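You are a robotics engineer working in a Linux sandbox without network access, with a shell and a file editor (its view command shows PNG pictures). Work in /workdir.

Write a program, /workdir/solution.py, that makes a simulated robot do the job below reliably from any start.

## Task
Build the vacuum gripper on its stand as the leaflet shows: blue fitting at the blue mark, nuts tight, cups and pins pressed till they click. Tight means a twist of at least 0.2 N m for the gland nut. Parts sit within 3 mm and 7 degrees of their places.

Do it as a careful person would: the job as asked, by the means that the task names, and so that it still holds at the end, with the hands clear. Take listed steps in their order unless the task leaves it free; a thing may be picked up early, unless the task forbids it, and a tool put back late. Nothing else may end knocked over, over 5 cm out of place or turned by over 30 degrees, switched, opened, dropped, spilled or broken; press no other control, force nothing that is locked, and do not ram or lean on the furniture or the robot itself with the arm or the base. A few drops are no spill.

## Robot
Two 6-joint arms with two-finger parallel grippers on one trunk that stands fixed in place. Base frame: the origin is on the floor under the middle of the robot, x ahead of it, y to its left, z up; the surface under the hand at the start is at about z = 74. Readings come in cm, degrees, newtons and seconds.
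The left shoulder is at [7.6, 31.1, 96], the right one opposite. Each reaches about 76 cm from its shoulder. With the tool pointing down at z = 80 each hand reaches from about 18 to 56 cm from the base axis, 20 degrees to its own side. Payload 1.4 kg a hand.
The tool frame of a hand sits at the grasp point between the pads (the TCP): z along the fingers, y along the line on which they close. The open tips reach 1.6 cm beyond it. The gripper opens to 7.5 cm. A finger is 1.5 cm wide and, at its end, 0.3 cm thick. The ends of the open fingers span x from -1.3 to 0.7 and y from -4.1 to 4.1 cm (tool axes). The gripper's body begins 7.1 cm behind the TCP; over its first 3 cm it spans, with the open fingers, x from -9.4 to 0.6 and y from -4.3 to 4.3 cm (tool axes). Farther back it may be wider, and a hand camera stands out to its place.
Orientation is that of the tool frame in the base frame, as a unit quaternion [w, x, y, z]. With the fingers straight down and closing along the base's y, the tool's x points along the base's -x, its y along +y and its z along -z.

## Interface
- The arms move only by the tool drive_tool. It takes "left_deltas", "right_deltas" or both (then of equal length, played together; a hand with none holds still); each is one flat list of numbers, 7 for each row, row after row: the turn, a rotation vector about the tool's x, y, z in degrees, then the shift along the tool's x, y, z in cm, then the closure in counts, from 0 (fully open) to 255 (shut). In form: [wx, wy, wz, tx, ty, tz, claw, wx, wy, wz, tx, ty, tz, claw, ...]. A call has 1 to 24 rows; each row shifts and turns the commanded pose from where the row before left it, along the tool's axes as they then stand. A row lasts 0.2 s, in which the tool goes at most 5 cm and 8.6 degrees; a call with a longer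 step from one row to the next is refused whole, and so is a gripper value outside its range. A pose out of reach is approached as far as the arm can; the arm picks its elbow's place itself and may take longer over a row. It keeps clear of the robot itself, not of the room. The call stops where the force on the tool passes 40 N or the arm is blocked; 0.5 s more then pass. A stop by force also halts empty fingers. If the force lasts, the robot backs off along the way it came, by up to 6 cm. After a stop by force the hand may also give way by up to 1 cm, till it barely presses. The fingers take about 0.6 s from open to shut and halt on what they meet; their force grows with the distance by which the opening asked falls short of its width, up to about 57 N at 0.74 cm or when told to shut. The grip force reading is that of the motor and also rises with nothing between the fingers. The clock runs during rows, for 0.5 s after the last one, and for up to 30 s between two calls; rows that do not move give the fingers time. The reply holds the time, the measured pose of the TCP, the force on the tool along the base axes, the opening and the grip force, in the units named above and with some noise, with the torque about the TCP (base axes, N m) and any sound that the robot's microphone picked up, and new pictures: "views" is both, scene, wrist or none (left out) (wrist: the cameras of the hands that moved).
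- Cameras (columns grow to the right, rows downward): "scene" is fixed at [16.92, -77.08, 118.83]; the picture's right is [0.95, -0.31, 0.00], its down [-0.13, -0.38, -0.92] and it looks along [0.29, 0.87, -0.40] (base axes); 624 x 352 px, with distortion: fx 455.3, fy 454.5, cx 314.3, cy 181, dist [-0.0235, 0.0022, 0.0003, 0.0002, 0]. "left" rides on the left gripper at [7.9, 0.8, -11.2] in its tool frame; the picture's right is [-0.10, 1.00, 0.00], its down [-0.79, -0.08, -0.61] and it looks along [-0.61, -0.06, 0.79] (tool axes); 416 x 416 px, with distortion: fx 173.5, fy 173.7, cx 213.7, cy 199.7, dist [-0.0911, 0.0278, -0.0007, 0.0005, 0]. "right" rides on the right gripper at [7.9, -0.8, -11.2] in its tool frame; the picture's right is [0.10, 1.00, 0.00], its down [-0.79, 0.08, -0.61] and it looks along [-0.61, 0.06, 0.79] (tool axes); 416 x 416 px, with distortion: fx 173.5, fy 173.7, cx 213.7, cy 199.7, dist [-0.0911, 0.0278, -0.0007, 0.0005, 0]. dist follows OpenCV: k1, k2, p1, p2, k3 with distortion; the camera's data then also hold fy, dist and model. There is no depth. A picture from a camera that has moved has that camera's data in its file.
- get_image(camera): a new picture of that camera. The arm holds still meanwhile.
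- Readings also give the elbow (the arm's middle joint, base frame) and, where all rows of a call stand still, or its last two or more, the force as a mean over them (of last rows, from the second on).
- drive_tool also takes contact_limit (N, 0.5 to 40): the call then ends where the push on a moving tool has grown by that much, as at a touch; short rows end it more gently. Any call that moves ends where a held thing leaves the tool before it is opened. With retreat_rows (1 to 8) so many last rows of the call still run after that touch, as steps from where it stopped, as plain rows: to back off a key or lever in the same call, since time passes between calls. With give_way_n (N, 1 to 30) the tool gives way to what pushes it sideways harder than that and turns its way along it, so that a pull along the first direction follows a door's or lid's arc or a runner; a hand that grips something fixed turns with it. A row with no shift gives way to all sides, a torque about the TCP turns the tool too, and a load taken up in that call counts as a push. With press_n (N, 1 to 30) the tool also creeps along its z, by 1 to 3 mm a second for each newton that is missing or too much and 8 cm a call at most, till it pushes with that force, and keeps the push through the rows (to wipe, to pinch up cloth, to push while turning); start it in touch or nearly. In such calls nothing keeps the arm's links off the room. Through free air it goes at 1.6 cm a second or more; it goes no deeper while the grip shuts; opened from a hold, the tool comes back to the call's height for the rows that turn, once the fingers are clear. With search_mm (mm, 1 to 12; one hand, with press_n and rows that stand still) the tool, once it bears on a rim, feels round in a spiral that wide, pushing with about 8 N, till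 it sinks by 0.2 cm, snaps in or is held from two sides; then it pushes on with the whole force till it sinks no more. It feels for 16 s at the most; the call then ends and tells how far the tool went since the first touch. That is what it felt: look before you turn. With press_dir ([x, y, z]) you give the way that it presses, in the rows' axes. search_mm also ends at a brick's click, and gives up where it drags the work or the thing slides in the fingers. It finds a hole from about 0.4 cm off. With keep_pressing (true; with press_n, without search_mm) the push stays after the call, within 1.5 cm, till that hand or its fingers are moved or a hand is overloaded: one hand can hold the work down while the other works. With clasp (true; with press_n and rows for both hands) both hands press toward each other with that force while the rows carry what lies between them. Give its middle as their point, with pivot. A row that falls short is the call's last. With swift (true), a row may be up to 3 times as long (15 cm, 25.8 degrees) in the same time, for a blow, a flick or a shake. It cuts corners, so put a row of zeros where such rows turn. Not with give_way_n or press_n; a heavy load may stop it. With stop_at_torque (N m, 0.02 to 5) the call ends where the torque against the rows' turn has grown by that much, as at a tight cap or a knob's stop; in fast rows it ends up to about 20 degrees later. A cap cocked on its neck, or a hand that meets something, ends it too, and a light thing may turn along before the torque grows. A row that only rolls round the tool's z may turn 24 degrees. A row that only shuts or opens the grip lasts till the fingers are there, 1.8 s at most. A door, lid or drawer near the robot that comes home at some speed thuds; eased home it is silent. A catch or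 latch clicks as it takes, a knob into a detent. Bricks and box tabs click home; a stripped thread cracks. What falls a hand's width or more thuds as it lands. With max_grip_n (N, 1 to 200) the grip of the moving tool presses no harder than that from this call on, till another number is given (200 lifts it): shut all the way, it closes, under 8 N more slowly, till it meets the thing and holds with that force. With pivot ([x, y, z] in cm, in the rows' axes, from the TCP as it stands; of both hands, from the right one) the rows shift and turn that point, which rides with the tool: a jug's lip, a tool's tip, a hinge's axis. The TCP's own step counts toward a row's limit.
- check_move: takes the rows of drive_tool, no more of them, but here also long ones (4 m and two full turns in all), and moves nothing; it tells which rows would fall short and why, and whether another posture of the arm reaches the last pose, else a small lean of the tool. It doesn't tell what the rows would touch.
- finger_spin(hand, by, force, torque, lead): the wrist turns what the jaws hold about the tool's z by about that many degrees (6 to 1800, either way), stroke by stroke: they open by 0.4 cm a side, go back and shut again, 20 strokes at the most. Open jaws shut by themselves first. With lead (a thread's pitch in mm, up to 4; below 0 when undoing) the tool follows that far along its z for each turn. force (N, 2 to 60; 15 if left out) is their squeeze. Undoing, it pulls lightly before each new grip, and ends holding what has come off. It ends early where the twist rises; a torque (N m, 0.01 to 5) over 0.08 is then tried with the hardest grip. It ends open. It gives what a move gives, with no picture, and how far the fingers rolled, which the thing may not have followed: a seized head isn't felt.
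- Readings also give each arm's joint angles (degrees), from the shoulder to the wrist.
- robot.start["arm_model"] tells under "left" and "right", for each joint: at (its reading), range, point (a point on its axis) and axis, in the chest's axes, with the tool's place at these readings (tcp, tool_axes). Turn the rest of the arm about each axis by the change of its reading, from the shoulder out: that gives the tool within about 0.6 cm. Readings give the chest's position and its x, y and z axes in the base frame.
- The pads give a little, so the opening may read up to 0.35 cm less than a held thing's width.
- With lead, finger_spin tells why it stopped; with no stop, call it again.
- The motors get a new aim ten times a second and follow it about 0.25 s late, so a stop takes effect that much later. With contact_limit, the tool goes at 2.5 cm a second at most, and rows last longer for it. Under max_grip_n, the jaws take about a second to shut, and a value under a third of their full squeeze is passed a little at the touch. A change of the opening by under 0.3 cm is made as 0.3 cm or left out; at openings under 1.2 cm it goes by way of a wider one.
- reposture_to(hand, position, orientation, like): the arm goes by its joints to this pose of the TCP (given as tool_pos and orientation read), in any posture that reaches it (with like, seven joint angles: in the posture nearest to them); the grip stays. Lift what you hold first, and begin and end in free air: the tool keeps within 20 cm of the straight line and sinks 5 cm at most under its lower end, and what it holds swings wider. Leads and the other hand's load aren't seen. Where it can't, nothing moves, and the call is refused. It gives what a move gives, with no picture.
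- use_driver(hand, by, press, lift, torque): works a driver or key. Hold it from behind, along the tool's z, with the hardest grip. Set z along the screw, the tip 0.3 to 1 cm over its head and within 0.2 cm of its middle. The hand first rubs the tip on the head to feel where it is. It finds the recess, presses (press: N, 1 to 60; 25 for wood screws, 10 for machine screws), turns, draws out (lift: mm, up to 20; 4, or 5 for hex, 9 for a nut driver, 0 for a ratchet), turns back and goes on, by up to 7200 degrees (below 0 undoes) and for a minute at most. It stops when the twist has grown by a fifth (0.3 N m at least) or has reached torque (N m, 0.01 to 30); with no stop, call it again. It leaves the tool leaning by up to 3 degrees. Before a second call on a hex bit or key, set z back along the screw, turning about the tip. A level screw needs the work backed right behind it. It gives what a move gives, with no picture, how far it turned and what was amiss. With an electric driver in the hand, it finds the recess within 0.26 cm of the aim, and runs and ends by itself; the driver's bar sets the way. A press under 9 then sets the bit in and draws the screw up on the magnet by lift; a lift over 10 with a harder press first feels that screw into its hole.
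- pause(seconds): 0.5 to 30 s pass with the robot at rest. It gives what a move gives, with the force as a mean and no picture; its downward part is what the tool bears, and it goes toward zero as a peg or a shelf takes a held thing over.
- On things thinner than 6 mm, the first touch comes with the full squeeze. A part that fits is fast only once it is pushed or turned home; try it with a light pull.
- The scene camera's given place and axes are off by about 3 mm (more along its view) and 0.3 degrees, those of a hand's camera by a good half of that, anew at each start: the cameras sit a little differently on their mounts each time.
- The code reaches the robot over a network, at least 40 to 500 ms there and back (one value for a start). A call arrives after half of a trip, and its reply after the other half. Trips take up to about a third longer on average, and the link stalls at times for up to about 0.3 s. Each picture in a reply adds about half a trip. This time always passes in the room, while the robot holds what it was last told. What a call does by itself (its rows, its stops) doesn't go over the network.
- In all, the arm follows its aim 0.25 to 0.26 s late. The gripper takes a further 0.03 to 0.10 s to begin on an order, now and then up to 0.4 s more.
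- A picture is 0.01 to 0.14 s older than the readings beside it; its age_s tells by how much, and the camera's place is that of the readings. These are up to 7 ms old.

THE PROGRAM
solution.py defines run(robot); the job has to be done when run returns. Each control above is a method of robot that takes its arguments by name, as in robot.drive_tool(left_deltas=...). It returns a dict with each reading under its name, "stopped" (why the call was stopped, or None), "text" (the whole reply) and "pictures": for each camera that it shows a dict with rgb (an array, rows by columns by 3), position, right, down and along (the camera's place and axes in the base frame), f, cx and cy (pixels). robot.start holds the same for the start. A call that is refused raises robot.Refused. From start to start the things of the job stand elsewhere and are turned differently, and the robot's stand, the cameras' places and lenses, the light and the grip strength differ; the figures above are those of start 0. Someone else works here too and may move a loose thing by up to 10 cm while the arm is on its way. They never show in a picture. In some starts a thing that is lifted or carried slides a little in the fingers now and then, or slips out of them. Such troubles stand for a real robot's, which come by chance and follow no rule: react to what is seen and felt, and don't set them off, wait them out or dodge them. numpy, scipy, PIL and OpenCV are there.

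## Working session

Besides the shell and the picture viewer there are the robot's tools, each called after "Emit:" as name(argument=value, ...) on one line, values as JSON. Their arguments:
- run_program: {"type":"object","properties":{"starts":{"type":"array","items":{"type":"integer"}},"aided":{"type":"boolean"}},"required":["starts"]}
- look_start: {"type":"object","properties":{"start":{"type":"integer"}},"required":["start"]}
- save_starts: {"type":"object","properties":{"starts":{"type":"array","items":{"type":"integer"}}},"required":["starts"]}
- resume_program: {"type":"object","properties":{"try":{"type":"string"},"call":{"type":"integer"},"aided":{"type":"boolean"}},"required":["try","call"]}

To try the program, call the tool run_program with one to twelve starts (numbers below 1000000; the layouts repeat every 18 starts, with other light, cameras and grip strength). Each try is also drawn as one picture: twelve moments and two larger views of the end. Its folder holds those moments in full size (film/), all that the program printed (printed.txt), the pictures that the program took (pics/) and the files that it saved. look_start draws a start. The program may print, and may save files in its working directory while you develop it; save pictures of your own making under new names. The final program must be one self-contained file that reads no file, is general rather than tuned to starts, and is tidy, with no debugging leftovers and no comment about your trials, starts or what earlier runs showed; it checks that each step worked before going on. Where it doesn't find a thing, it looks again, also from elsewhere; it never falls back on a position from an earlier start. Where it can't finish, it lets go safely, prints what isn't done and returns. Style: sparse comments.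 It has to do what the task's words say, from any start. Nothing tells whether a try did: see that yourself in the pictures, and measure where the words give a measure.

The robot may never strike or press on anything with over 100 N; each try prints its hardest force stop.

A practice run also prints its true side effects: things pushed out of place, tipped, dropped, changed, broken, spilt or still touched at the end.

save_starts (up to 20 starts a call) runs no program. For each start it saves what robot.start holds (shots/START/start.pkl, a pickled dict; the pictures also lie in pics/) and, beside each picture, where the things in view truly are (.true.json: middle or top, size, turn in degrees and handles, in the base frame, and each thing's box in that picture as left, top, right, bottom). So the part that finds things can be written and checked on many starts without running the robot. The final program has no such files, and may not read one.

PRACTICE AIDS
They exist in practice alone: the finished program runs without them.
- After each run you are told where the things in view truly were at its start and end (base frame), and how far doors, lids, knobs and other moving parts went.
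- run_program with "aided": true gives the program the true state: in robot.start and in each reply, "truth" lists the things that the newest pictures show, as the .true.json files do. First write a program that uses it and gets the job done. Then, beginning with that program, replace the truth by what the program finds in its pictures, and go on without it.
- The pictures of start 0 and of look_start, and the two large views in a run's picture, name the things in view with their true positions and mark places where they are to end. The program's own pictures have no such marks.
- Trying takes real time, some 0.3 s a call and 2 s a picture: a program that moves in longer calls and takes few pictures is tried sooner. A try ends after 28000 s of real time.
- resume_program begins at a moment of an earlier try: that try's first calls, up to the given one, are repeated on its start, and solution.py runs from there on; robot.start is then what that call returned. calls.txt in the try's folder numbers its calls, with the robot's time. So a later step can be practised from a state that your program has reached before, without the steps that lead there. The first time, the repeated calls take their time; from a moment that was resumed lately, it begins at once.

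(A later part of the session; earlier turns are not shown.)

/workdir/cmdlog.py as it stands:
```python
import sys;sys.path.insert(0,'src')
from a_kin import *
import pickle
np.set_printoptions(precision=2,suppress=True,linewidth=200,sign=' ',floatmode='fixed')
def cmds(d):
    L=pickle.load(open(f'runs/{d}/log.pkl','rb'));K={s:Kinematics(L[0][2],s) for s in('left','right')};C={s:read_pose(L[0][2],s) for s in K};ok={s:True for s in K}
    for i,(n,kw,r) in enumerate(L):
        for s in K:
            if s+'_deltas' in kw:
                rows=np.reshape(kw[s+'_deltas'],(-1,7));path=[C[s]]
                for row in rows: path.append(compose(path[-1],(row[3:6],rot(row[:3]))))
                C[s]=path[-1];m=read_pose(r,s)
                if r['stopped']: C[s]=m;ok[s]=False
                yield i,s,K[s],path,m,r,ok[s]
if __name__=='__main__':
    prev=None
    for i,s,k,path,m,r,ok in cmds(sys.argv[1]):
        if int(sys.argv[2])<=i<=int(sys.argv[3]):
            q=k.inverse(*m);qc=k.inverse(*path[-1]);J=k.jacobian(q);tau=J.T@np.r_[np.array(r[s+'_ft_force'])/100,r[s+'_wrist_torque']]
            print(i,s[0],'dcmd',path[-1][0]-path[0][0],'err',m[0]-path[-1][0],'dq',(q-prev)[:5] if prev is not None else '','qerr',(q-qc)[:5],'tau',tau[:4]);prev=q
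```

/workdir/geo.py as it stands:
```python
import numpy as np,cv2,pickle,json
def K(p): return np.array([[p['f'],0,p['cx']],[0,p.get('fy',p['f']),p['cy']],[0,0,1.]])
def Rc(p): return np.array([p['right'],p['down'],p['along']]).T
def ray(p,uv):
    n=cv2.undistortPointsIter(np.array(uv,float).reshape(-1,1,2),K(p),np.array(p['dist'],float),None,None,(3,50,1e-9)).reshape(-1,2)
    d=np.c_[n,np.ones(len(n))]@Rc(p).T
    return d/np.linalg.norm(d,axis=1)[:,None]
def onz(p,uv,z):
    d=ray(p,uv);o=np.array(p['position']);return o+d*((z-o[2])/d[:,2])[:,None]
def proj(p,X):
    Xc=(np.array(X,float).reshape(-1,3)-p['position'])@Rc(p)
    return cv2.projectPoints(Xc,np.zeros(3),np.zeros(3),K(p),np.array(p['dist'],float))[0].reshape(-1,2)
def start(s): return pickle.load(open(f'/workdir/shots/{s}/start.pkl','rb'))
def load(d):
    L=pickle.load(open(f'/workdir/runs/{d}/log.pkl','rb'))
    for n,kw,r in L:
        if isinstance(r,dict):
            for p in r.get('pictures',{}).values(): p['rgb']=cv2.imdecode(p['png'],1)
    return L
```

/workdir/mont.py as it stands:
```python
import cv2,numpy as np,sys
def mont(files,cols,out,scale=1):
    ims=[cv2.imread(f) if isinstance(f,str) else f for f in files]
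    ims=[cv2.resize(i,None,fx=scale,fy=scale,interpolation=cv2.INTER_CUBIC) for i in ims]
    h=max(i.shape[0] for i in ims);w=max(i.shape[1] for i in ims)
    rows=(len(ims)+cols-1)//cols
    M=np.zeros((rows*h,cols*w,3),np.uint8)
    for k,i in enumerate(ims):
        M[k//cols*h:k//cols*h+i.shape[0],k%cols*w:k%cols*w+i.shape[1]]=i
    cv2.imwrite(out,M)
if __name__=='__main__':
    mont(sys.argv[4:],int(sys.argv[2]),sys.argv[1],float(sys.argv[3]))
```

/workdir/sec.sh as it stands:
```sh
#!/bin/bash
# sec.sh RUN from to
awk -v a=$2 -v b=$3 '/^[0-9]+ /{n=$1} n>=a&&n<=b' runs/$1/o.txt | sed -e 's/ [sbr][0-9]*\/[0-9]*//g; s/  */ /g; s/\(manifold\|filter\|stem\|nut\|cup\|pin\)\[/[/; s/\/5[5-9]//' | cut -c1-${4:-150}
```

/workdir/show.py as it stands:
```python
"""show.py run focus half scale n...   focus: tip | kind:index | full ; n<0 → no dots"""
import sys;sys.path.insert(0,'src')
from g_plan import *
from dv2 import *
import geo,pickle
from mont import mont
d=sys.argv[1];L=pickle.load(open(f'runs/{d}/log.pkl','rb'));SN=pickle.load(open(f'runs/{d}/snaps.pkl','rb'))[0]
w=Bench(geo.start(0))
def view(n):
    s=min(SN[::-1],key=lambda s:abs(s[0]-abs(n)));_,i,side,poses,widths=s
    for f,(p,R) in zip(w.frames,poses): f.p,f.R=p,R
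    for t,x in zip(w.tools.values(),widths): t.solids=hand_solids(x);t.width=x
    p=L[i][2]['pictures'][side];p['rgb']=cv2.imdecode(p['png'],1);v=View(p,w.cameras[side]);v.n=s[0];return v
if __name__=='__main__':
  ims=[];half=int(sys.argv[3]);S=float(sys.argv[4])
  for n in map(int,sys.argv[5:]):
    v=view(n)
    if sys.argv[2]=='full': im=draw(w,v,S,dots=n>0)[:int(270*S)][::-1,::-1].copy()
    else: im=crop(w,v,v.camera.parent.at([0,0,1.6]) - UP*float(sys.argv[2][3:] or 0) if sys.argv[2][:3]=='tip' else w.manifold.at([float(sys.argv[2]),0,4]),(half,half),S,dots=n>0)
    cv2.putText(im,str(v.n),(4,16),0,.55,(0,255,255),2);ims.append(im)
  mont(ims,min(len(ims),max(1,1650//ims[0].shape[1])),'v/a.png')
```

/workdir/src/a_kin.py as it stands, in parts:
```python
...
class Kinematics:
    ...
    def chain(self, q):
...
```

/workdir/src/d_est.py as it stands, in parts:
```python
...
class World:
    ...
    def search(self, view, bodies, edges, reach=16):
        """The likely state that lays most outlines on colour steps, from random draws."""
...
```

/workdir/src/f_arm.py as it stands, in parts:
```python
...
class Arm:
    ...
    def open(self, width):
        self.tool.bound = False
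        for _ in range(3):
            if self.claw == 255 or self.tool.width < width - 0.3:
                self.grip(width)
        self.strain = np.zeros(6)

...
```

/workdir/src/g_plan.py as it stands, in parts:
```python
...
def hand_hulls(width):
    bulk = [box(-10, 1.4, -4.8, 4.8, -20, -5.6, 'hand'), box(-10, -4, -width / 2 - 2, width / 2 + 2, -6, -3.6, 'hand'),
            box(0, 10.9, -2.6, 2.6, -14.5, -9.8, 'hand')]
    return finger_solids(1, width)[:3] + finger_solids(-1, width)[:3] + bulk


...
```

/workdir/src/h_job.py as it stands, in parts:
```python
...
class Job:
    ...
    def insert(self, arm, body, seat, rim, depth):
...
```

```bash
cd /workdir; ./sec.sh 012_start2 61 73 120; ./sec.sh 012_start2 310 317 120; for s in 1 2 14 17; do grep -B1 "^!! take.*miss" runs/012_start$s/o.txt | grep -o " w[0-9.]*/[0-9]*" | tr -d '\n'; echo; done
```

```text
61 r 24r [27.60 -41.35 98.61] F[2 -2 2] T0.04 w4.99/0 ~[.3 -1.1 -.0]y-90 t0
62 r 3r [25.60 -41.92 98.59] F[3 -2 2] T0.07 w4.99/0 ~[.3 -1.1 -.0]y-90 t0
63 l 10r [24.13 31.36 86.37] F[10 3 7] T-0.32 w2.61/0 ~[.3 -1.1 -.0]y-90 t0
 look [-.07 -.09 -.17] m78/43 [.06 .05 2.62][-.0 .0 -.0]78/43
64 l 10r [24.05 31.33 86.18] F[9 2 8] T-0.33 w2.61/0 ~[.3 -1.1 -.0]y-90 t0
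 look [-.01 -.00 -.01] m76/43 [.06 .05 2.62][-.0 -.0 .0]76/43
65 l 17r [24.04 31.34 86.17] F[10 2 8] T-0.30 w2.61/0 ~[.3 -1.1 -.0]y-90 t0
66 l 18r [24.04 31.34 86.17] F[9 2 6] T-0.29 w2.61/0 ~[.3 -1.1 -.0]y-90 t0
67 l 2r [24.03 31.35 86.14] F[7 2 6] T-0.37 w0.00/44 ~[.3 -1.1 -.0]y-90 t0
!! take Setback the fingers miss a filter @67
>> let_go @67 190s
68 l 1r [24.07 31.36 86.14] F[11 2 6] T-0.35 w3.00/0 ~[.3 -1.1 -.0]y-90 t0
>> fit filter -9.23 @68 191s
>> take left filter . @68 191s
69 l 6r [24.03 31.33 86.07] F[4 2 4] T-0.34 w2.61/0 ~[.3 -1.1 -.0]y-90 t0
 look [-.00 .03 .01] m78/43 [.06 .05 2.62][-.0 -.0 .0]78/43
70 l 9r [24.04 31.36 86.06] F[4 4 5] T-0.33 w2.61/0 ~[.3 -1.1 -.0]y-90 t0
 look [-.00 .00 .01] m78/43 [.06 .06 2.62][-.0 -.0 .0]78/43
71 l 17r [24.01 31.38 86.02] F[6 2 6] T-0.31 w2.61/0 ~[.3 -1.1 -.0]y-90 t0
72 l 18r [24.03 31.38 86.00] F[13 2 6] T-0.36 w2.61/0 ~[.3 -1.1 -.0]y-90 t0
73 l 2r [24.04 31.42 86.00] F[6 1 6] T-0.26 w0.00/45 ~[.3 -1.1 -.0]y-90 t0
!! take Setback the fingers miss a filter @73
>> let_go @73 200s
310 r 1r [42.87 -1.36 80.69] F[-0 0 0] T0.03 w3.78/0 ~[.7 -1.1 .2]y-132 t0
311 r 6r [42.96 -1.24 85.92] F[1 1 -3] T-0.02 w3.78/0 ~[.7 -1.1 .2]y-132 t0
 look [.09 .01 .02] m89/42 [9.09 -.09 2.12][1.1 -.7]53/35
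>> fit cup 9.23 @311 836s
>> take right cup . @311 837s
312 r 19r [36.24 -11.64 81.06] F[2 0 2] T0.08 w3.20/0 ~[.7 -1.1 .3]y-132 t0
 look [.11 -.11 .04] m73/48 [9.09 -.09 2.12][1.1 -.7]0/0
313 r 4r [36.64 -11.63 77.99] F[-0 -0 3] T0.04 w3.20/0 ~[.7 -1.1 .3]y-132 t0
 look [-.05 .04 -.01] m69/42 [9.09 -.08 2.12][1.0 -.7]0/0
314 r 3r [36.73 -11.50 77.28] F[-2 -1 2] T0.03 w3.20/0 ~[.7 -1.1 .3]y-132 t0
315 r 2r [36.70 -11.51 76.97] F[0 0 3] T0.02 w3.20/0 ~[.7 -1.1 .3]y-132 t0
316 r 2r [36.71 -11.49 76.95] F[2 2 4] T-0.03 w1.09 ~[.7 -1.1 .3]y-132 t0
!! take Setback the fingers miss a cup @316
>> let_go @316 851s
317 r 1r [36.70 -11.47 76.92] F[-2 -1 2] T-0.02 w3.00/0 ~[.7 -1.1 .3]y-132 t0
 w1.12/57 w1.09/58 w1.12/57 w1.09/57 w1.12/58
 w0.00/44 w0.00/45 w0.00/45 w0.00/45 w0.00/45 w0.00/45 w0.00/45 w0.00/45 w0.00/45 w0.00/45 w0.00/45 w0.00/45 w0.00/45 w0.00/45 w0.00/45 w0.00/45 w0.00/44 w0.00/45 w0.00/45 w0.00/45 w0.00/44 w0.00/45 w0.00/46 w1.09/58 w1.09/58 w1.09/59 w1.09/58 w1.09/58 w1.13/58
 w1.11/54 w1.11/54 w1.13/55 w1.13/54 w1.13/55 w1.13/54 w1.13/55 w1.13/55 w1.13/54 w1.13/55 w1.13/54 w1.13/54 w1.13/55 w1.13/55 w0.00/41 w0.00/42 w0.00/42 w0.00/42
 w1.10/50 w1.10/50 w1.10/50 w1.10/51 w1.10/51 w1.10/50
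```

```bash
cd /workdir; for s in 1 17; do grep "stop_at\|^>> tighten" runs/012_start$s/o.txt | sed -e 's/stop_at=//; s/nut\[/[/; s/ (\(left\|right\) hand)[^~]*//; s/stopped in row/STOP/; s/~\[[^]]*\]//; s/ t[0-9]$//; s/\]\[[^]]*\]/]/; s/  */ /g' | head -42; done
```

```text
>> tighten -9.23 @161 489s
167 l 20r 0.2 [-9.08 -.04 2.79] F[4 -3 2] T0.04 w2.55/12 y141
173 l 20r 0.2 [-9.14 -.02 2.74] F[0 0 1] T0.05 w2.55/10 y-7
179 l 20r 0.2 [-9.11 -.03 2.65] F[5 -4 2] T0.07 w2.55/12 y-158
185 l 20r 0.2 [-9.24 .04 2.63] F[6 -4 1] T0.07 w2.55/16 y53
191 l 20r 0.2 [-9.03 -.08 2.54] F[5 -4 0] T0.08 w2.55/10 y-98
197 l 20r 0.2 [-9.06 .02 2.53] F[5 -3 2] T0.01 w2.55/16 y112
203 l 20r 0.2 [-9.11 .05 2.43] F[4 -3 3] T0.03 w2.55/9 y-37
209 l 20r 0.2 [-9.20 .13 2.43] F[6 -2 3] T-0.06 w2.55/17 STOP 8y-86
215 l 23r 0.4 [-9.24 .03 2.34] F[1 -0 -0] T-0.06 w2.55/58 STOP 6y-92
216 l 11r 0.4 [-9.22 .01 2.34] F[1 1 2] T0.01 w2.55/58 STOP 4y-93
>> tighten -3.08 @240 843s
246 l 20r 0.2 [-3.04 .05 2.80] F[5 -5 1] T0.07 w2.58/15 y-164
252 l 20r 0.2 [-2.91 .04 2.67] F[5 -5 2] T0.02 w2.55/13 y45
258 l 20r 0.2 [-2.87 -.07 2.65] F[5 -5 3] T0.06 w2.55/9 y-107
264 l 20r 0.2 [-2.97 -.03 2.61] F[5 -5 2] T0.09 w2.55/13 y103
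270 l 20r 0.2 [-3.03 .06 2.55] F[3 -3 -1] T0.07 w2.55/17 y-48
276 l 20r 0.2 [-2.86 -.07 2.47] F[6 -4 0] T0.04 w2.55/10 y162
282 l 20r 0.2 [-3.03 .05 2.47] F[7 -6 1] T0.08 w2.55/14 y13
288 l 20r 0.2 [-2.99 -.06 2.28] F[4 -3 -2] T0.10 w2.58/12 y-23
294 l 20r 0.2 [-2.99 -.05 2.38] F[6 -6 2] T0.12 w2.58/14 y-25
300 l 20r 0.2 [-3.06 -.01 2.38] F[6 -6 1] T0.12 w2.58/16 y-25
306 l 20r 0.2 [-3.04 .02 2.34] F[5 -6 1] T0.13 w2.58/16 y-26
312 l 20r 0.2 [-1.37 .90 2.09] F[-3 2 -1] T-0.02 w0.00/0 STOP 15y-26
>> tighten -3.08 @314 1214s
>> tighten 3.08 @336 1272s
342 r 19r 0.2 [3.09 -.12 2.78] F[7 6 0] T0.08 w2.62/15 y68
348 r 20r 0.2 [3.21 .01 2.75] F[8 5 1] T0.07 w2.62/15 y-80
354 r 20r 0.2 [3.02 -.08 2.74] F[7 5 -0] T0.08 w2.62/15 y131
360 r 20r 0.2 [3.09 -.04 2.61] F[6 5 2] T0.07 w2.58/14 y-18
366 r 20r 0.2 [3.04 -.09 2.57] F[8 6 -0] T0.10 w2.62/10 y-166
372 r 20r 0.2 [3.19 .02 2.40] F[-1 -2 -0] T0.06 w2.58/14 y45
378 r 20r 0.2 [3.10 -.04 2.39] F[7 5 1] T0.10 w2.55/12 y-99
384 r 20r 0.2 [3.02 -.04 2.36] F[1 2 1] T-0.20 w2.55/17 STOP 9y-156
390 r 23r 0.4 [3.06 -.00 2.35] F[2 1 1] T-0.02 w2.52/58 STOP 5y-161
391 r 11r 0.4 [3.08 .01 2.34] F[-2 -1 0] T0.00 w2.52/58 STOP 4y-162
>> tighten 9.23 @414 1578s
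420 r 19r 0.2 [9.27 -.01 2.81] F[6 2 3] T0.08 w2.62/16 y119
426 r 20r 0.2 [9.25 .07 2.77] F[1 0 -1] T0.07 w2.62/15 y-30
432 r 20r 0.2 [9.22 -.04 2.71] F[6 2 2] T0.07 w2.62/14 y-179
438 r 20r 0.2 [9.34 .01 2.61] F[5 2 1] T0.08 w2.62/14 y32
444 r 20r 0.2 [9.29 -.01 2.56] F[4 1 2] T0.05 w2.58/16 y-117
>> tighten -9.23 @180 526s
187 l 20r 0.2 [-9.10 -.09 2.68] F[6 -7 1] T0.06 w2.55/14 y123
193 l 20r 0.2 [-9.24 -.07 2.71] F[2 -4 0] T0.08 w2.55/9 y-27
199 l 20r 0.2 [-9.20 -.05 2.66] F[6 -7 -0] T0.05 w2.55/14 y-177
205 l 20r 0.2 [-9.31 -.11 2.53] F[7 -6 -1] T0.04 w2.55/9 y33
211 l 20r 0.2 [-9.27 -.02 2.50] F[7 -5 2] T0.09 w2.55/14 y-118
217 l 20r 0.2 [-9.24 -.02 2.48] F[-2 -0 0] T0.08 w2.55/10 y93
223 l 20r 0.2 [-9.14 -.04 2.36] F[6 -6 0] T0.08 w2.55/14 y-57
229 l 20r 0.2 [-9.20 -.07 2.09] F[7 -6 0] T0.15 w2.62/14 y-98
235 l 20r 0.2 [-9.45 .05 2.14] F[6 -6 1] T0.17 w2.66/17 y-99
241 l 20r 0.2 [-9.09 -.08 2.15] F[6 -6 -0] T0.15 w2.62/15 y-100
247 l 20r 0.2 [-9.23 -.03 2.26] F[5 -6 0] T0.16 w2.62/15 y-101
253 l 20r 0.2 [-9.21 -.02 2.23] F[7 -6 1] T0.13 w2.62/15 y-101
259 l 20r 0.2 [-9.34 -.02 2.27] F[7 -6 0] T0.16 w2.62/15 y-102
265 l 20r 0.2 [-9.23 -.07 2.19] F[8 -6 -0] T0.19 w2.62/14 y-102
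271 l 20r 0.2 [-9.05 -.03 2.20] F[2 -3 0] T0.18 w2.62/15 y-102
277 l 20r 0.2 [-9.24 .02 2.31] F[0 -1 -1] T0.20 w2.62/14 y-103
283 l 20r 0.2 [-9.52 .07 2.25] F[8 -6 -1] T0.19 w2.66/14 y-103
289 l 20r 0.2 [-9.37 .06 2.31] F[7 -6 0] T0.19 w2.66/15 y-103
295 l 20r 0.2 [-9.20 -.05 2.26] F[8 -7 -1] T0.19 w2.62/14 y-104
301 l 20r 0.2 [-9.38 .08 2.21] F[5 -4 -1] T0.25 w2.66/15 y-104
>> tighten -3.08 @327 1263s
333 r 19r 0.2 [-3.16 -.04 2.80] F[7 4 -0] T0.03 w2.62/14 y124
339 r 20r 0.2 [-3.21 -.01 2.72] F[7 4 0] T0.07 w2.62/13 y-25
345 r 20r 0.2 [-3.14 .09 2.68] F[8 3 1] T0.08 w2.62/14 y-175
351 r 20r 0.2 [-3.20 -.06 2.63] F[6 3 0] T0.07 w2.62/13 y36
357 r 20r 0.2 [-3.09 .05 2.57] F[6 3 1] T0.07 w2.62/14 y-113
363 r 20r 0.2 [-3.17 -.01 2.56] F[7 4 0] T0.07 w2.62/11 y99
369 r 20r 0.2 [-3.15 -.09 2.49] F[6 2 2] T0.04 w2.62/12 y-49
375 r 20r 0.2 [-3.17 -.06 2.52] F[7 3 0] T0.10 w2.55/11 y-97
381 r 20r 0.2 [-3.50 1.96 2.30] F[1 -1 -1] T-0.02 w0.00/17 STOP 15y-99
>> tighten -3.08 @383 1506s
>> tighten 3.08 @404 1568s
410 r 20r 0.2 [3.13 -.06 2.77] F[7 3 -1] T0.04 w2.62/14 y114
416 r 20r 0.2 [3.17 .08 2.71] F[6 2 -0] T0.08 w2.62/13 y-36
422 r 20r 0.2 [3.06 .04 2.79] F[6 3 0] T0.06 w2.62/13 y174
428 r 20r 0.2 [3.04 .03 2.70] F[6 2 1] T0.06 w2.62/13 y25
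434 r 20r 0.2 [3.08 -.00 2.56] F[5 1 1] T0.06 w2.62/13 y-125
440 r 20r 0.2 [3.08 .10 2.54] F[6 2 0] T0.09 w2.62/13 y86
446 r 20r 0.2 [3.05 .07 2.51] F[6 2 -2] T0.09 w2.62/13 y-63
452 r 20r 0.2 [3.11 -.01 2.58] F[8 3 0] T0.17 w2.55/11 y-108
458 r 20r 0.2 [3.12 .04 2.45] F[7 2 -0] T0.17 w2.55/10 y-108
```

```bash
cd /workdir; c() { ./sec.sh $1 $2 $3 ${4:-130} | sed -e 's/ m[0-9]*\/[0-9]*//; s/ T-\?0\.[0-9]*//' ; }; grep "^>> fit \(cup\|pin\)" runs/012_start14/o.txt | tr '\n' ' '; c 012_start14 752 774
```

```text
>> fit cup -9.23 @656 2225s >> fit cup -9.23 @663 2240s >> fit cup -9.23 @670 2254s >> fit cup -9.23 @677 2267s >> fit cup -9.23 @684 2282s >> fit cup -3.08 @702 2337s >> fit cup -3.08 @709 2355s >> fit cup -3.08 @716 2371s >> fit cup 3.08 @733 2430s >> fit cup 3.08 @773 2619s >> fit cup 3.08 @781 2639s >> fit cup 3.08 @788 2652s >> fit cup 3.08 @795 2667s >> fit cup 3.08 @802 2680s >> fit cup 9.23 @809 2695s >> fit cup 9.23 @816 2708s >> fit cup 9.23 @823 2722s >> fit cup 9.23 @830 2736s >> fit cup 9.23 @847 2794s >> fit pin -6.155 @849 2807s >> fit pin 6.155 @936 3196s >> fit pin 6.155 @1017 3498s >> fit pin 6.155 @1020 3521s >> fit pin 6.155 @1028 3542s >> fit pin 6.155 @1035 3555s >> fit pin 6.155 @1042 3568s 752 l 3r [3.25 .47 7.17][-1.9 -2.1] F[5 -2 6] w1.40/54 ~[.1 -.5 .1]y-70 t5
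753 l 3r [3.29 .52 7.11][-2.0 -2.5] F[-5 3 3] w1.40 ~[.0 -.4 .1]y-70 t5
754 l 3r [3.30 .66 7.00][-2.2 -3.3] F[7 -4 -1] w1.40/54 ~[.1 -.5 .0]y-70 t6
755 l 3r [3.26 .71 6.79][-2.2 -3.4] F[0 0 3] w1.40/54 ~[.2 -.5 .0]y-70 t6
>> press left cup . @755 2513s
756 l 3r [3.33 .63 6.63][-2.2 -3.5] F[-2 1 3] w1.40 ~[.1 -.4 .0]y-70 t6
 look [.09 .04 .04] [3.29 .71 6.68][-2.4 -3.6]62/22
757 l 3r [3.37 .65 6.58][-2.4 -3.6] F[2 -1 2] w1.40 ~[.0 -.4 .1]y-70 t6
 look [.05 .08 .01] [3.29 .69 6.59][-2.5 -3.5]79/22
758 l 3r [3.35 .65 6.49][-2.5 -3.6] F[-1 1 1] w1.40/54 ~[.1 -.4 -.1]y-71 t6
 look [.05 .05 -.03] [3.29 .68 6.47][-2.6 -3.4]66/22
759 l 3r [3.40 .68 6.41][-2.7 -3.7] F[-1 2 1] w1.40/54 ~[.0 -.5 .0]y-71 t6
 look [.05 .06 .01] [3.34 .73 6.42][-2.8 -3.7]79/22
760 l 3r [3.39 .68 6.33][-3.0 -3.9] F[7 -4 0] w1.40 ~[.1 -.5 .0]y-71 t6
 look [.04 .01 -.02] [3.39 .72 6.32][-3.0 -3.8]52/22
761 l 3r [3.42 .69 6.21][-3.2 -4.1] F[7 -4 0] w1.40/54 ~[.1 -.5 .0]y-71 t7
 look [.03 .02 .01] [3.40 .71 6.22][-3.3 -4.0]57/22
762 l 3r [3.42 .66 6.11][-3.4 -4.0] F[-2 1 0] w1.40 ~[.1 -.4 .0]y-71 t7
 look [.03 .00 .07] [3.42 .69 6.18][-3.5 -3.9]67/22
763 l 3r [3.42 .65 6.05][-3.7 -4.0] F[8 -4 1] w1.40 ~[.1 -.4 -.0]y-71 t7
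 look [.03 -.04 .00] [3.47 .68 6.06][-3.8 -3.9]52/22
764 l 3r [3.50 .63 6.02][-3.9 -3.8] F[1 0 -0] w1.40 ~[.2 -.5 .0]y-71 t7
 look [.04 .00 .00] [3.50 .68 6.02][-4.1 -4.0]56/25
765 l 3r [3.52 .67 5.93][-4.2 -4.4] F[8 -5 -0] w1.40/54 ~[.1 -.4 .0]y-71 t7
 look [.05 .00 .00] [3.52 .72 5.93][-4.3 -4.3]67/18
766 l 3r [3.43 .66 5.86][-4.3 -4.4] F[7 -5 0] w1.40 ~[.2 -.5 .1]y-71 t7
 look [.02 -.08 .01] [3.52 .68 5.87][-4.5 -4.2]75/16
767 l 3r [3.47 .68 5.79][-4.6 -4.7] F[8 -5 0] w1.40/54 ~[.2 -.5 .0]y-71 t8
 look [.04 -.04 .02] [3.51 .72 5.81][-4.8 -4.6]67/18
768 l 3r [3.41 .61 5.75][-4.9 -5.0] F[7 -6 0] w1.40 ~[.2 -.5 .1]y-71 t8
 look [.05 -.07 .01] [3.48 .65 5.76][-5.1 -4.9]53/19
769 l 3r [3.42 .57 5.71][-5.2 -5.3] F[8 -6 -2] w1.40 ~[.2 -.5 .0]y-71 t9
 look [.04 -.03 -.01] [3.46 .61 5.70][-5.3 -5.2]51/19
770 l 3r [3.39 .58 5.69][-5.3 -5.3] F[4 -2 -1] w1.40/54 ~[.2 -.5 .0]y-71 t9
 look [.04 -.04 -.04] [3.44 .61 5.65][-5.5 -5.1]44/21
771 l 3r [3.37 .56 5.60][-5.5 -5.4] F[8 -6 -0] w1.40 ~[.2 -.6 .0]y-71 t9
 look [.06 -.05 .01] [3.43 .62 5.61][-5.8 -5.3]45/20
772 l 1r [56.54 5.00 83.58] F[-1 0 -2] w2.62/0 
773 l 6r [56.60 5.00 88.45] F[1 -2 -4] w2.62/0 
 look [-.06 -.05 -.06] [3.08 .00 6.30][-.0 -.0]2/60
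!! fit Setback a cup is gone @773
>> let_go @773 2619s
>> fit cup 3.08 @773 2619s
>> take right cup . @773 2620s
774 l 22r [25.99 42.15 98.51] F[4 2 2] w2.62/0 
```

```bash
cd /workdir; cat > t7.py <<'E'
import sys;sys.path.insert(0,'src')
from g_plan import *
import pickle,geo
np.set_printoptions(precision=1,suppress=True,linewidth=200)
L=pickle.load(open('runs/012_start2/log.pkl','rb'))
k=Kinematics(L[0][2],'left')
for n in (63,66,130,199):
    r=L[n][2];q=np.array(r['left_joint angles'])[k.JOINTS];p,R,P,A=k.chain(q)
    H=np.vstack([h.points for h in hand_hulls(2.6)])@R.T+p
    print(n,q,p,R[:,2],R[:,0]);print(P[:3].ravel(),H[-8:].ravel())
print(L[63][2]['text'][:300])
E
python t7.py
```

```text
63 [ -3.7  -6.7 139.3  46.   87.4  -2. ] [23.2 30.5 85.9] [ 0. -0. -1.] [-1. -0. -0.]
[  6.   30.   91.9   8.   30.1  96.    4.9  29.9 122.2] [ 22.9  28.5 100.5  23.   28.3  95.8  22.7  33.7 100.3  22.8  33.5  95.6  12.   28.2 100.2  12.1  28.   95.5  11.8  33.4 100.   11.9  33.2  95.3]
66 [ -3.7  -6.7 139.4  45.9  87.5  -2. ] [23.2 30.5 85.9] [ 0. -0. -1.] [-1. -0. -0.]
[  6.   30.   91.9   8.   30.1  96.    4.9  29.9 122.2] [ 22.8  28.5 100.5  23.   28.3  95.8  22.7  33.7 100.3  22.8  33.5  95.6  11.9  28.2 100.2  12.1  28.   95.5  11.8  33.4 100.   11.9  33.2  95.3]
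130 [ -3.8  -6.9 139.6  45.3  87.8  -1.7] [23.3 30.6 85.8] [ 0. -0. -1.] [-1. -0. -0.]
[  6.   30.   91.9   8.   30.1  96.    4.8  29.9 122.2] [ 22.9  28.6 100.4  23.   28.4  95.7  22.7  33.8 100.2  22.8  33.6  95.5  12.   28.2 100.   12.1  28.   95.3  11.8  33.4  99.8  12.   33.2  95.1]
199 [-10.   -4.2 144.3  37.4  83.9  16.7] [23.4 30.  83.4] [ 0.1 -0.1 -1. ] [-0.9 -0.4 -0. ]
[  6.   30.   91.9   7.9  30.3  96.    6.   30.  122.3] [23.7 29.1 98.1 24.  28.6 93.4 21.4 33.7 97.5 21.7 33.3 92.9 14.  24.2 98.  14.3 23.8 93.3 11.7 28.8 97.4 11.9 28.4 92.7]
clock: 132.9
left_tool_pos: [23.18, 30.51, 85.93]
left_orientation: [0.012, -0.015, 1.0, -0.022]
left_ft_force: [9.8, 2.7, 7.0]
left_wrist_torque: [-0.19, 1.66, -0.32]
left_gripper_width: 2.61
left_grasp_force: 0.1
left_joint angles: [-3.7, -6.7, 0.0, 139.3, 46.0, 87.4, -2.0]
left_elbow: [4.91, 29.9
```

View /workdir/runs/012_start2/film.png

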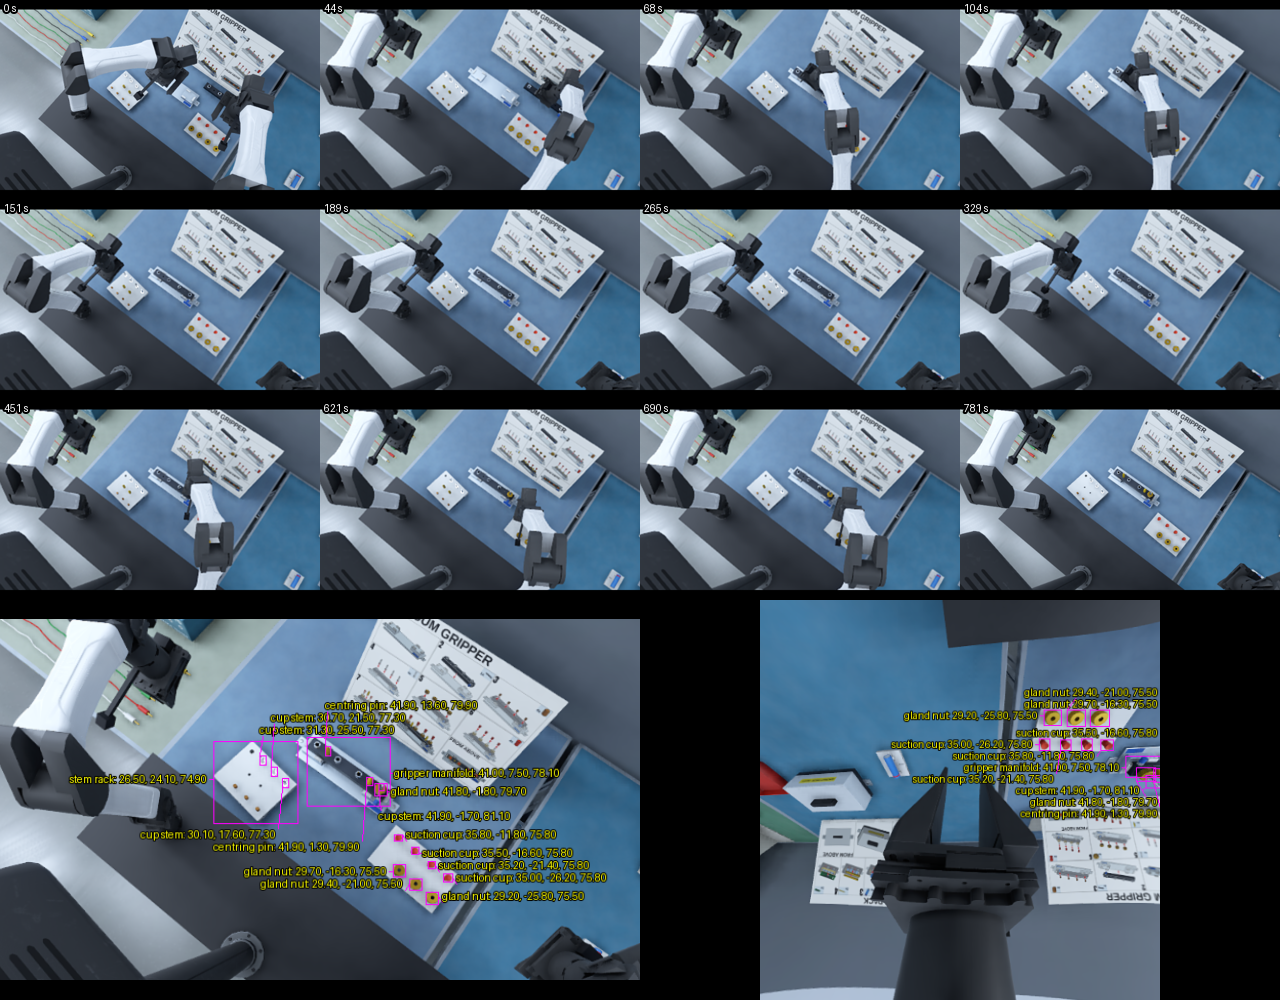

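```bash
cd /workdir; cat > c.sh <<'E'
#!/bin/bash
./sec.sh $1 $2 $3 ${4:-130} | sed -e 's/ m[0-9]*\/[0-9]*//; s/ T-\?0\.[0-9]*//; s/ ~\[[^]]*\]y[-0-9]*//; s/\(w[0-9.]*\)\/[0-9]*/\1/; s/^ look/ L/' | grep -v "^>> \(let_go\|take\)"
E
chmod +x c.sh; ./c.sh 012_start14 740 752; echo ...; ./c.sh 012_start14 855 880
```

```text
740 l 15r [3.06 -.71 9.65][.0 -.5] F[8 -4 -1] w1.40 t6
 L [.03 .09 -.04] [2.97 -.72 9.63][.3 1.1]73/27
>> feed left cup . 0.9 0.6 @740 2455s
741 l 3r [3.21 .05 8.42][-.1 -.2] F[-2 1 1] w1.40 t5
742 l 3r [3.10 .07 8.05][-.0 -.2] F[-1 0 4] w1.40 t5
 L [-.05 -.11 .04] [3.23 -.00 8.08][-.2 .2]73/27
743 l 3r [3.04 .03 7.28][-.1 .2] F[-1 -1 3] w1.40 t5
744 l 3r [3.12 .23 7.29][-.3 -.4] F[-3 2 7] w1.40 t5
 L [-.07 -.02 -.01] [3.17 .15 7.26][-.6 -.4]81/26
746 l 3r [3.28 .24 7.26][-.7 -.6] F[-1 1 9] w1.40 t5
 L [.04 .07 .00] [3.22 .29 7.26][-.9 -.7]83/26
748 l 3r [3.22 .37 7.21][-.9 -1.0] F[-0 1 6] w1.40 t5
 L [.01 -.01 .05] [3.24 .39 7.25][-1.3 -1.2]84/27
750 l 3r [3.30 .38 7.18][-1.4 -1.5] F[5 -2 6] w1.40 t5
 L [.07 .07 .05] [3.23 .47 7.23][-1.7 -1.9]91/27
752 l 3r [3.25 .47 7.17][-1.9 -2.1] F[5 -2 6] w1.40 t5
...
855 l 5r [-31.26 -2.24 1.40][.3 -1.0] F[2 -1 -4] w1.05 
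 L [-.04 -.08 -.07] [-31.22 -2.15 1.33][1.1 -3.1]91/37 !cup
856 l 13r [-10.17 .75 5.40][9.0 -4.6] F[2 10 12] w1.05 
 L [.11 .06 .19] m27 [-10.23 .92 5.58][9.0 -5.8]74/22 !cup
>> feed left pin . 1.2 0.8 @856 2835s
857 l 9r [-4.09 -.36 3.09][-4.0 .3] F[-8 9 8] w1.05 
858 l 5r [-4.22 -.46 2.53][-5.9 1.1] F[5 1 11] w1.05 
 L [.08 .31 .07] [-4.55 -.35 2.58][-5.9 .6]52/35 !cup
859 l 4r [-4.90 -.26 2.43][-6.5 .7] F[-2 1 12] w1.05 
 L [-.05 -.31 .12] [-4.57 -.29 2.54][-6.8 .4]54/37 !cup
861 l 5r [-5.84 -.01 2.40][-5.9 .2] F[2 -2 2] w1.05 
862 l 3r [-5.89 .01 2.10][-5.8 .4] F[-3 0 13] w1.05 
 L [-.13 -.01 -.10] [-5.89 -.15 2.00][-5.8 .6]80/33 !cup
864 l 3r [-5.98 -.12 1.98][-5.8 .5] F[4 -2 12] w1.05 
 L [-.01 -.08 .01] [-5.89 -.13 2.00][-6.0 .4]81/33 !cup
866 l 4r [-5.98 -.05 2.00][-6.1 .3] F[3 -4 13] w1.05 
 L [-.04 -.08 -.02] [-5.89 -.10 1.99][-6.2 .3]80/32 !cup
868 l 4r [-6.06 -.07 1.87][-6.3 .5] F[-10 1 9] w1.05 
 L [-.00 -.14 .10] m76 [-5.89 -.07 1.98][-6.6 .4]78/33 !cup
870 l 5r [-6.05 -.08 1.91][-6.7 .3] F[-8 -1 11] w1.05 
 L [.02 -.14 .07] m74 [-5.90 -.06 1.99][-7.0 .1]79/33 !cup
872 l 5r [-6.03 -.01 1.94][-7.2 .2] F[-9 -0 9] w1.05 
 L [-.02 -.12 .04] m74 [-5.90 -.04 1.98][-7.3 .2]78/33 !cup
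874 l 6r [-6.04 .07 1.99][-7.6 -.1] F[2 -5 16] w1.05 
 L [-.07 -.12 -.01] m75 [-5.91 -.02 1.98][-7.8 -.0]79/33 !cup
876 l 7r [-6.09 .03 1.89][-7.8 .1] F[-10 -3 12] w1.05 
 L [-.03 -.16 .08] m74 [-5.91 -.00 1.98][-8.0 .0]79/33 !cup
878 l 3r [-5.94 .11 1.91][-8.3 .3] F[-12 2 5] w1.05 
879 l 4r [-5.90 .15 3.00][-8.2 .5] F[-4 0 -3] w1.05 
 L [-.06 -.08 -.04] [-5.81 .05 2.97][-8.4 .7]81/35 !cup
>> feed left pin . 1.2 0.8 @879 2946s
880 l 2r [-6.18 -.01 3.10][-.4 -.2] F[-5 3 1] w1.05 
```

```bash
cd /workdir; cat > feeds.py <<'E'
import sys,re
for d in sys.argv[1:]:
    out=[];cur=None
    for l in open(f'runs/{d}/o.txt'):
        if l.startswith('>> feed'): cur=[l.split()[3][:3],l.split()[2][0],0,0];out.append(cur)
        elif l.startswith(('>> ','!!')): cur=None
        elif cur and l[0].isdigit() and cur[0] in l:
            cur[2]+=1;cur[3]+=float(re.search(r'F\[\S+ \S+ (\S+)\]',l)[1])>6
    s='';k=None
    for o in out:
        if o[0]!=k: s+=' | '+o[0];k=o[0]
        s+=' %s%d'%(o[1],o[2])+('*%d'%o[3] if o[3] else '')
    print(d[4:],s)
E
python feeds.py 012_start{1,2,14,17}; ./c.sh 012_start2 17 50 | head -52; cat t3.py
```

```text
start1  | man l5 | fil l4 l5 l4 l5 | ste l5 l5 l9*3 l6 | nut l10 l11 r12 r11 | cup l5*1 r6*2 | pin l17*9 l16*8 l15*6 l18*8 l17*9 l14*9 l5
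start2  | man r28*9 r6 | fil l6*1 | ste l6 | nut r11 | pin l5 l5*1
start14  | man l5 | fil l6*1 l5 l6*1 l4 | ste l5 l45*4 l6*1 l17*8 l5 l6*1 | nut l12 l10 r9 l10 | cup l5 l5*1 l11*2 r5*1 | pin l14*11 l19*8 l16*6 l16*6 l20*9 l8*5
start17  | man r5 | fil l5 l6*1 l4 r8*3 | ste l7*1 l7 l6 r7*1 | nut r12 r11 r11 r10 | pin l4 l5*1
17 r 3r [-.18 .09 3.84][.3 -.0 .1] F[-0 1 -1] w2.96 t0
 L [-.02 -.03 -.04] [-.16 .07 3.80][.3 -.0 .1]71/273
18 r 2r [-.10 .10 3.52][-.1 .3 -.0] F[1 0 -1] w2.96 t1
19 r 3r [-.26 .11 3.40][-.0 .5 .0] F[1 -0 4] w2.96 t1
20 r 3r [-.46 .03 3.13][-.2 1.1 -.0] F[-9 -8 2] w2.96 t2
21 r 3r [-.46 .04 3.08][-.4 1.4 -.1] F[0 -0 5] w2.96 t2
22 r 3r [-.50 .09 3.15][-.2 1.5 -.2] F[1 1 9] w2.96 t2
 L [-.00 -.01 -.06] [-.49 .09 3.10][-.2 1.6 -.3]43/281
24 r 3r [-.31 .07 2.95][-.2 1.4 -.3] F[-2 2 0] w2.96 t2
25 r 3r [-.42 .05 2.96][-.2 1.4 -.2] F[-10 -8 3] w2.96 t2
26 r 3r [-.48 .01 2.97][-.1 1.5 -.1] F[-10 -8 4] w2.96 t2
27 r 3r [-.55 .01 3.07][-.0 1.6 -.0] F[4 3 8] w2.96 t2
 L [.07 -.04 .02] [-.50 .09 3.09][.1 1.7 -.2]46/283
29 r 4r [-.26 .09 2.99][.2 1.5 -.4] F[5 7 2] w2.96 t2
30 r 3r [-.40 .05 3.00][.5 1.6 -.2] F[1 0 6] w2.96 t2
31 r 3r [-.56 -.02 3.05][.8 1.7 -.0] F[4 3 10] w2.96 t2
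 L [.10 -.06 .04] [-.49 .08 3.09][.9 1.8 -.2]50/283
33 r 4r [-.29 .10 2.97][.9 1.5 -.3] F[7 6 3] w2.96 t2
34 r 3r [-.47 .05 3.10][1.1 1.8 -.1] F[5 4 8] w2.96 t2
 L [.03 .00 .00] [-.47 .08 3.10][1.2 1.9 -.2]53/283
36 r 5r [-.26 .14 2.98][1.4 1.7 -.3] F[-7 -5 1] w2.96 t2
37 r 3r [-.40 .04 3.02][1.4 1.8 -.1] F[-3 -2 4] w2.96 t2
38 r 3r [-.46 .03 3.07][1.5 1.9 -.1] F[0 0 8] w2.96 t2
 L [.04 .01 .05] [-.47 .08 3.12][1.6 2.0 -.2]54/283
40 r 6r [-.23 .17 2.99][1.6 1.6 -.3] F[-2 2 5] w2.96 t2
41 r 3r [-.43 .15 3.11][1.8 2.0 -.2] F[2 1 10] w2.96 t2
 L [-.07 .04 .01] [-.47 .09 3.12][1.8 2.0 -.1]58/284
43 r 6r [-.22 .11 2.99][1.7 1.8 -.3] F[-3 -1 4] w2.96 t2
44 r 3r [-.43 .09 3.09][1.8 2.0 -.1] F[-2 -0 7] w2.96 t2
 L [-.01 .04 .03] [-.47 .09 3.12][1.9 2.1 -.1]59/283
46 r 7r [-.23 .15 3.07][2.4 2.1 -.3] F[3 6 10] w2.96 t3
 L [-.06 .15 .05] [-.39 .09 3.13][2.4 2.4 -.2]61/284
48 r 7r [-.23 .11 3.08][2.7 2.2 -.3] F[4 7 6] w2.96 t3
49 r 3r [-.44 .05 3.14][2.9 2.5 -.1] F[5 4 9] w2.96 t3
 L [.03 -.02 .01] [-.42 .08 3.15][3.0 2.5 -.2]64/284
from cmdlog import *
prev={}
for i,s,k,path,m,r,ok in cmds(sys.argv[1]):
    q=k.inverse(*m);qc=k.inverse(*path[-1]);q0=k.inverse(*path[0]);J=k.jacobian(q);F=np.array(r[s+'_ft_force'])
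    if s in prev and int(sys.argv[2])<=i<=int(sys.argv[3]): print(i,s[0],'dqc',(qc-q0)[:5],'lag',(qc-q)[:5],'tau',-(J[:3].T@F/100)[:5],F.round(0).astype(int),r[s+'_wrist_torque'])
    prev[s]=q
```

```bash
cd /workdir; cat cmdlog.py; python t3.py 012_start2 14 23 | cut -c1-125; python t3.py 012_start14 740 758 | cut -c1-125
```

```text
import sys;sys.path.insert(0,'src')
from a_kin import *
import pickle
np.set_printoptions(precision=2,suppress=True,linewidth=200,sign=' ',floatmode='fixed')
def cmds(d):
    L=pickle.load(open(f'runs/{d}/log.pkl','rb'));K={s:Kinematics(L[0][2],s) for s in('left','right')};C={s:read_pose(L[0][2],s) for s in K};ok={s:True for s in K}
    for i,(n,kw,r) in enumerate(L):
        for s in K:
            if s+'_deltas' in kw:
                rows=np.reshape(kw[s+'_deltas'],(-1,7));path=[C[s]]
                for row in rows: path.append(compose(path[-1],(row[3:6],rot(row[:3]))))
                C[s]=path[-1];m=read_pose(r,s)
                if r['stopped']: C[s]=m;ok[s]=False
                yield i,s,K[s],path,m,r,ok[s]
if __name__=='__main__':
    prev=None
    for i,s,k,path,m,r,ok in cmds(sys.argv[1]):
        if int(sys.argv[2])<=i<=int(sys.argv[3]):
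            q=k.inverse(*m);qc=k.inverse(*path[-1]);J=k.jacobian(q);tau=J.T@np.r_[np.array(r[s+'_ft_force'])/100,r[s+'_wrist_torque']]
            print(i,s[0],'dcmd',path[-1][0]-path[0][0],'err',m[0]-path[-1][0],'dq',(q-prev)[:5] if prev is not None else '','qerr',(q-qc)[:5],'tau',tau[:4]);prev=q
14 r dqc [-0.07 -3.79 -2.45  6.44 -0.05] lag [ 0.00 -0.61 -0.48  0.54 -0.32] tau [ 0.01 -3.33 -1.51  0.23 -0.22] [ 1  0 -8] [
15 r dqc [30.22  0.71 -6.40 -6.64  6.97] lag [ 0.00  0.19 -0.69 -1.13 -0.11] tau [-0.11 -2.38 -3.40 -2.29 -0.02] [-7 -6 -2] [
16 r dqc [ 0.02  0.97  1.13 -3.18 -1.67] lag [-0.06 -0.04  0.05 -1.88 -0.98] tau [-0.53 -2.17 -2.89 -1.87  0.12] [-6 -5 -2] [
17 r dqc [-0.05  0.60  0.70 -1.20 -0.09] lag [-0.20 -0.03 -0.03 -1.43 -1.10] tau [-0.50 -0.26  0.03  0.17  0.15] [ 0  1 -1] [
18 r dqc [-0.13  0.17  0.36 -0.32 -0.06] lag [-0.04 -0.07  0.00 -1.22 -0.65] tau [ 0.26 -0.10  0.22  0.27 -0.10] [ 1  0 -1] [
19 r dqc [ 0.02  0.37  0.44 -0.64  0.52] lag [-0.10  0.04  0.54 -1.54 -0.03] tau [ 0.29  2.12  1.26  0.23  0.01] [ 1  0  4] [
20 r dqc [ 0.02  0.30  0.04 -0.14  0.07] lag [-0.09  0.25  0.02 -0.63  0.58] tau [-0.19 -1.17 -3.36 -2.81  0.10] [-9 -8  2] [
21 r dqc [-0.06 -0.03  0.49 -0.93 -0.32] lag [-0.02  0.19  0.29 -1.29  0.52] tau [ 0.22  2.33  1.31  0.19  0.06] [ 0  0  5] [
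22 r dqc [ 0.07  0.28  0.12 -0.37  0.02] lag [ 0.02  0.46  0.32 -1.57  0.40] tau [-0.06  4.71  2.94  0.66  0.26] [ 1  1  9] [
740 l dqc [-25.85 -28.86  35.57  -6.17   3.87] lag [-0.18  0.17 -0.42 -0.86 -0.24] tau [-0.51  0.26  2.28  1.79  0.20] [ 8 -5
741 l dqc [-0.14  1.98  1.17 -3.84  0.08] lag [-0.22  0.46 -0.20 -0.83 -0.18] tau [-0.17  0.17 -0.36 -0.33  0.03] [-2  1  1] 
742 l dqc [-0.05  0.39  0.86 -1.09  0.03] lag [-0.19  0.64  0.10 -1.18 -0.24] tau [-0.31  2.04  1.17  0.33  0.05] [-1  0  4] 
743 l dqc [-0.07  0.47  0.79 -1.15  0.04] lag [-0.11  0.61 -0.20 -0.77 -0.19] tau [-0.99  1.42  0.86  0.27  0.26] [-1 -1  3] 
744 l dqc [ 0.08  0.40  0.51 -0.89 -0.06] lag [-0.10  0.85  0.01 -0.85 -0.37] tau [ 0.20  3.58  1.72  0.35 -0.15] [-3  2  7] 
746 l dqc [ 0.05  0.17  0.53  1.94 -0.13] lag [-0.19  0.81  0.70  1.15 -0.45] tau [ 0.14  5.00  3.09  1.02 -0.14] [-1  1  9] 
748 l dqc [ 0.18 -0.45 -0.04 -0.06  0.18] lag [ 0.02  0.52  0.36  1.74 -0.36] tau [ 0.63  3.33  2.13  0.74 -0.25] [ 0  1  6] 
750 l dqc [ 0.01 -0.16  0.46 -0.31 -0.43] lag [-0.07  0.56  0.19  2.26 -0.79] tau [ 0.48  3.93  3.83  1.87 -0.17] [ 5 -2  6] 
752 l dqc [ 0.14 -0.28  0.69 -0.76 -0.36] lag [ 0.16  0.47  0.34  2.28 -0.97] tau [ 0.15  3.48  3.62  1.83 -0.07] [ 5 -2  6] 
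753 l dqc [-0.12 -0.05  0.55 -3.25  0.35] lag [-0.01  0.61  0.32  0.05 -0.78] tau [ 0.07  1.00 -0.54 -0.65 -0.08] [-5  3  3] 
754 l dqc [ 0.03 -0.48  0.43 -1.15  0.62] lag [ 0.04  0.25 -0.21  0.55 -0.38] tau [-0.23  0.34  2.11  1.45  0.13] [ 7 -4 -1] 
755 l dqc [-0.02  0.58  0.67 -1.87  0.20] lag [ 0.10  0.55  0.19 -0.75 -0.17] tau [ 0.26  1.67  1.20  0.49 -0.10] [ 0  0  3] 
756 l dqc [-0.03 -0.04  0.41  1.69 -0.68] lag [-0.10  0.53  0.12  1.51 -0.85] tau [ 0.11  1.26  0.45  0.05 -0.07] [-2  1  3] 
757 l dqc [ 0.15 -0.10  0.48 -0.56 -0.21] lag [-0.01  0.35  0.50  1.14 -0.96] tau [ 0.08  1.54  1.63  0.82 -0.03] [ 2 -1  2] 
758 l dqc [ 0.06  0.06  0.09 -0.21 -0.09] lag [ 0.04  0.41  0.29  1.40 -0.89] tau [ 0.12  0.57  0.19  0.01 -0.05] [-1  1  1] 
```

```bash
cd /workdir; ./c.sh 012_start14 880 892 | cut -c1-70; echo ...; ./c.sh 012_start14 1003 1016 | grep -v "^ L" | cut -c1-70;  grep "^>> feed left stem" runs/012_start14/o.txt | cut -c30- | tr '\n' ' '; python show.py 012_start14 tip1 70 2.8 -881 -935 -1004 -1016
```

```text
880 l 2r [-6.18 -.01 3.10][-.4 -.2] F[-5 3 1] w1.05 
881 l 3r [-6.60 -.22 2.40][.3 .2] F[4 -2 1] w1.05 
 L [-.01 -.00 -.02] m77 [-6.60 -.23 2.38][.4 -.3]81/36 !cup
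882 l 2r [-6.30 .12 2.27][-.0 -.6] F[-11 4 -0] w1.05 
883 l 3r [-6.23 -.01 2.03][.1 -.8] F[7 -1 8] w1.05 
 L [-.00 .16 -.01] m76 [-6.39 -.01 2.03][.1 -.9]80/35 !cup
885 l 3r [-6.22 -.11 1.85][.6 -1.2] F[-9 5 6] w1.05 
886 l 3r [-6.23 -.02 1.98][.7 -1.8] F[4 -0 13] w1.05 
 L [.01 .13 .05] [-6.38 -.01 2.03][.9 -1.9]80/35 !cup
888 l 4r [-6.20 -.06 2.02][.9 -2.0] F[5 0 7] w1.05 
 L [.05 .15 .01] [-6.36 -.02 2.04][1.1 -2.0]82/36 !cup
890 l 4r [-6.21 -.02 2.02][1.4 -2.5] F[4 0 10] w1.05 
 L [.01 .13 .02] [-6.36 -.01 2.04][1.6 -2.6]81/36 !cup
892 l 5r [-6.17 -.06 1.97][2.2 -2.8] F[0 4 4] w1.05 
...
1004 l 5r [5.69 -1.21 1.99][-.1 2.6] F[-1 -2 16] w1.05 
1006 l 6r [5.60 -1.39 1.79][-.7 3.3] F[4 -3 11] w1.05 
1008 l 6r [5.73 -1.22 1.96][-1.7 3.3] F[-5 0 12] w1.05 
1010 l 7r [5.64 -1.44 .85][-1.7 4.5] F[-14 5 4] w1.05 
>> press left pin . @1010 3464s
1011 l 4r [5.70 -1.31 .89][-2.1 4.2] F[-13 6 11] w1.05 
1012 l 4r [5.80 -1.47 .89][-2.5 4.5] F[-10 4 21] w1.05 
1013 l 4r [5.77 -1.53 .67][-2.6 4.9] F[-8 3 30] w1.05 
1014 l 5r [5.75 -1.33 .89][-2.6 4.5] F[6 -4 7] w1.05 
1015 l 1r [57.63 1.28 82.47] F[-6 3 2] w1.76 
1016 l 3r [58.18 1.08 84.78] F[-8 4 -0] w1.76 
!! fit Setback a pin is gone @1016
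96 262s 110 299s 159 388s 175 424s 201 488s 215 528s 
```

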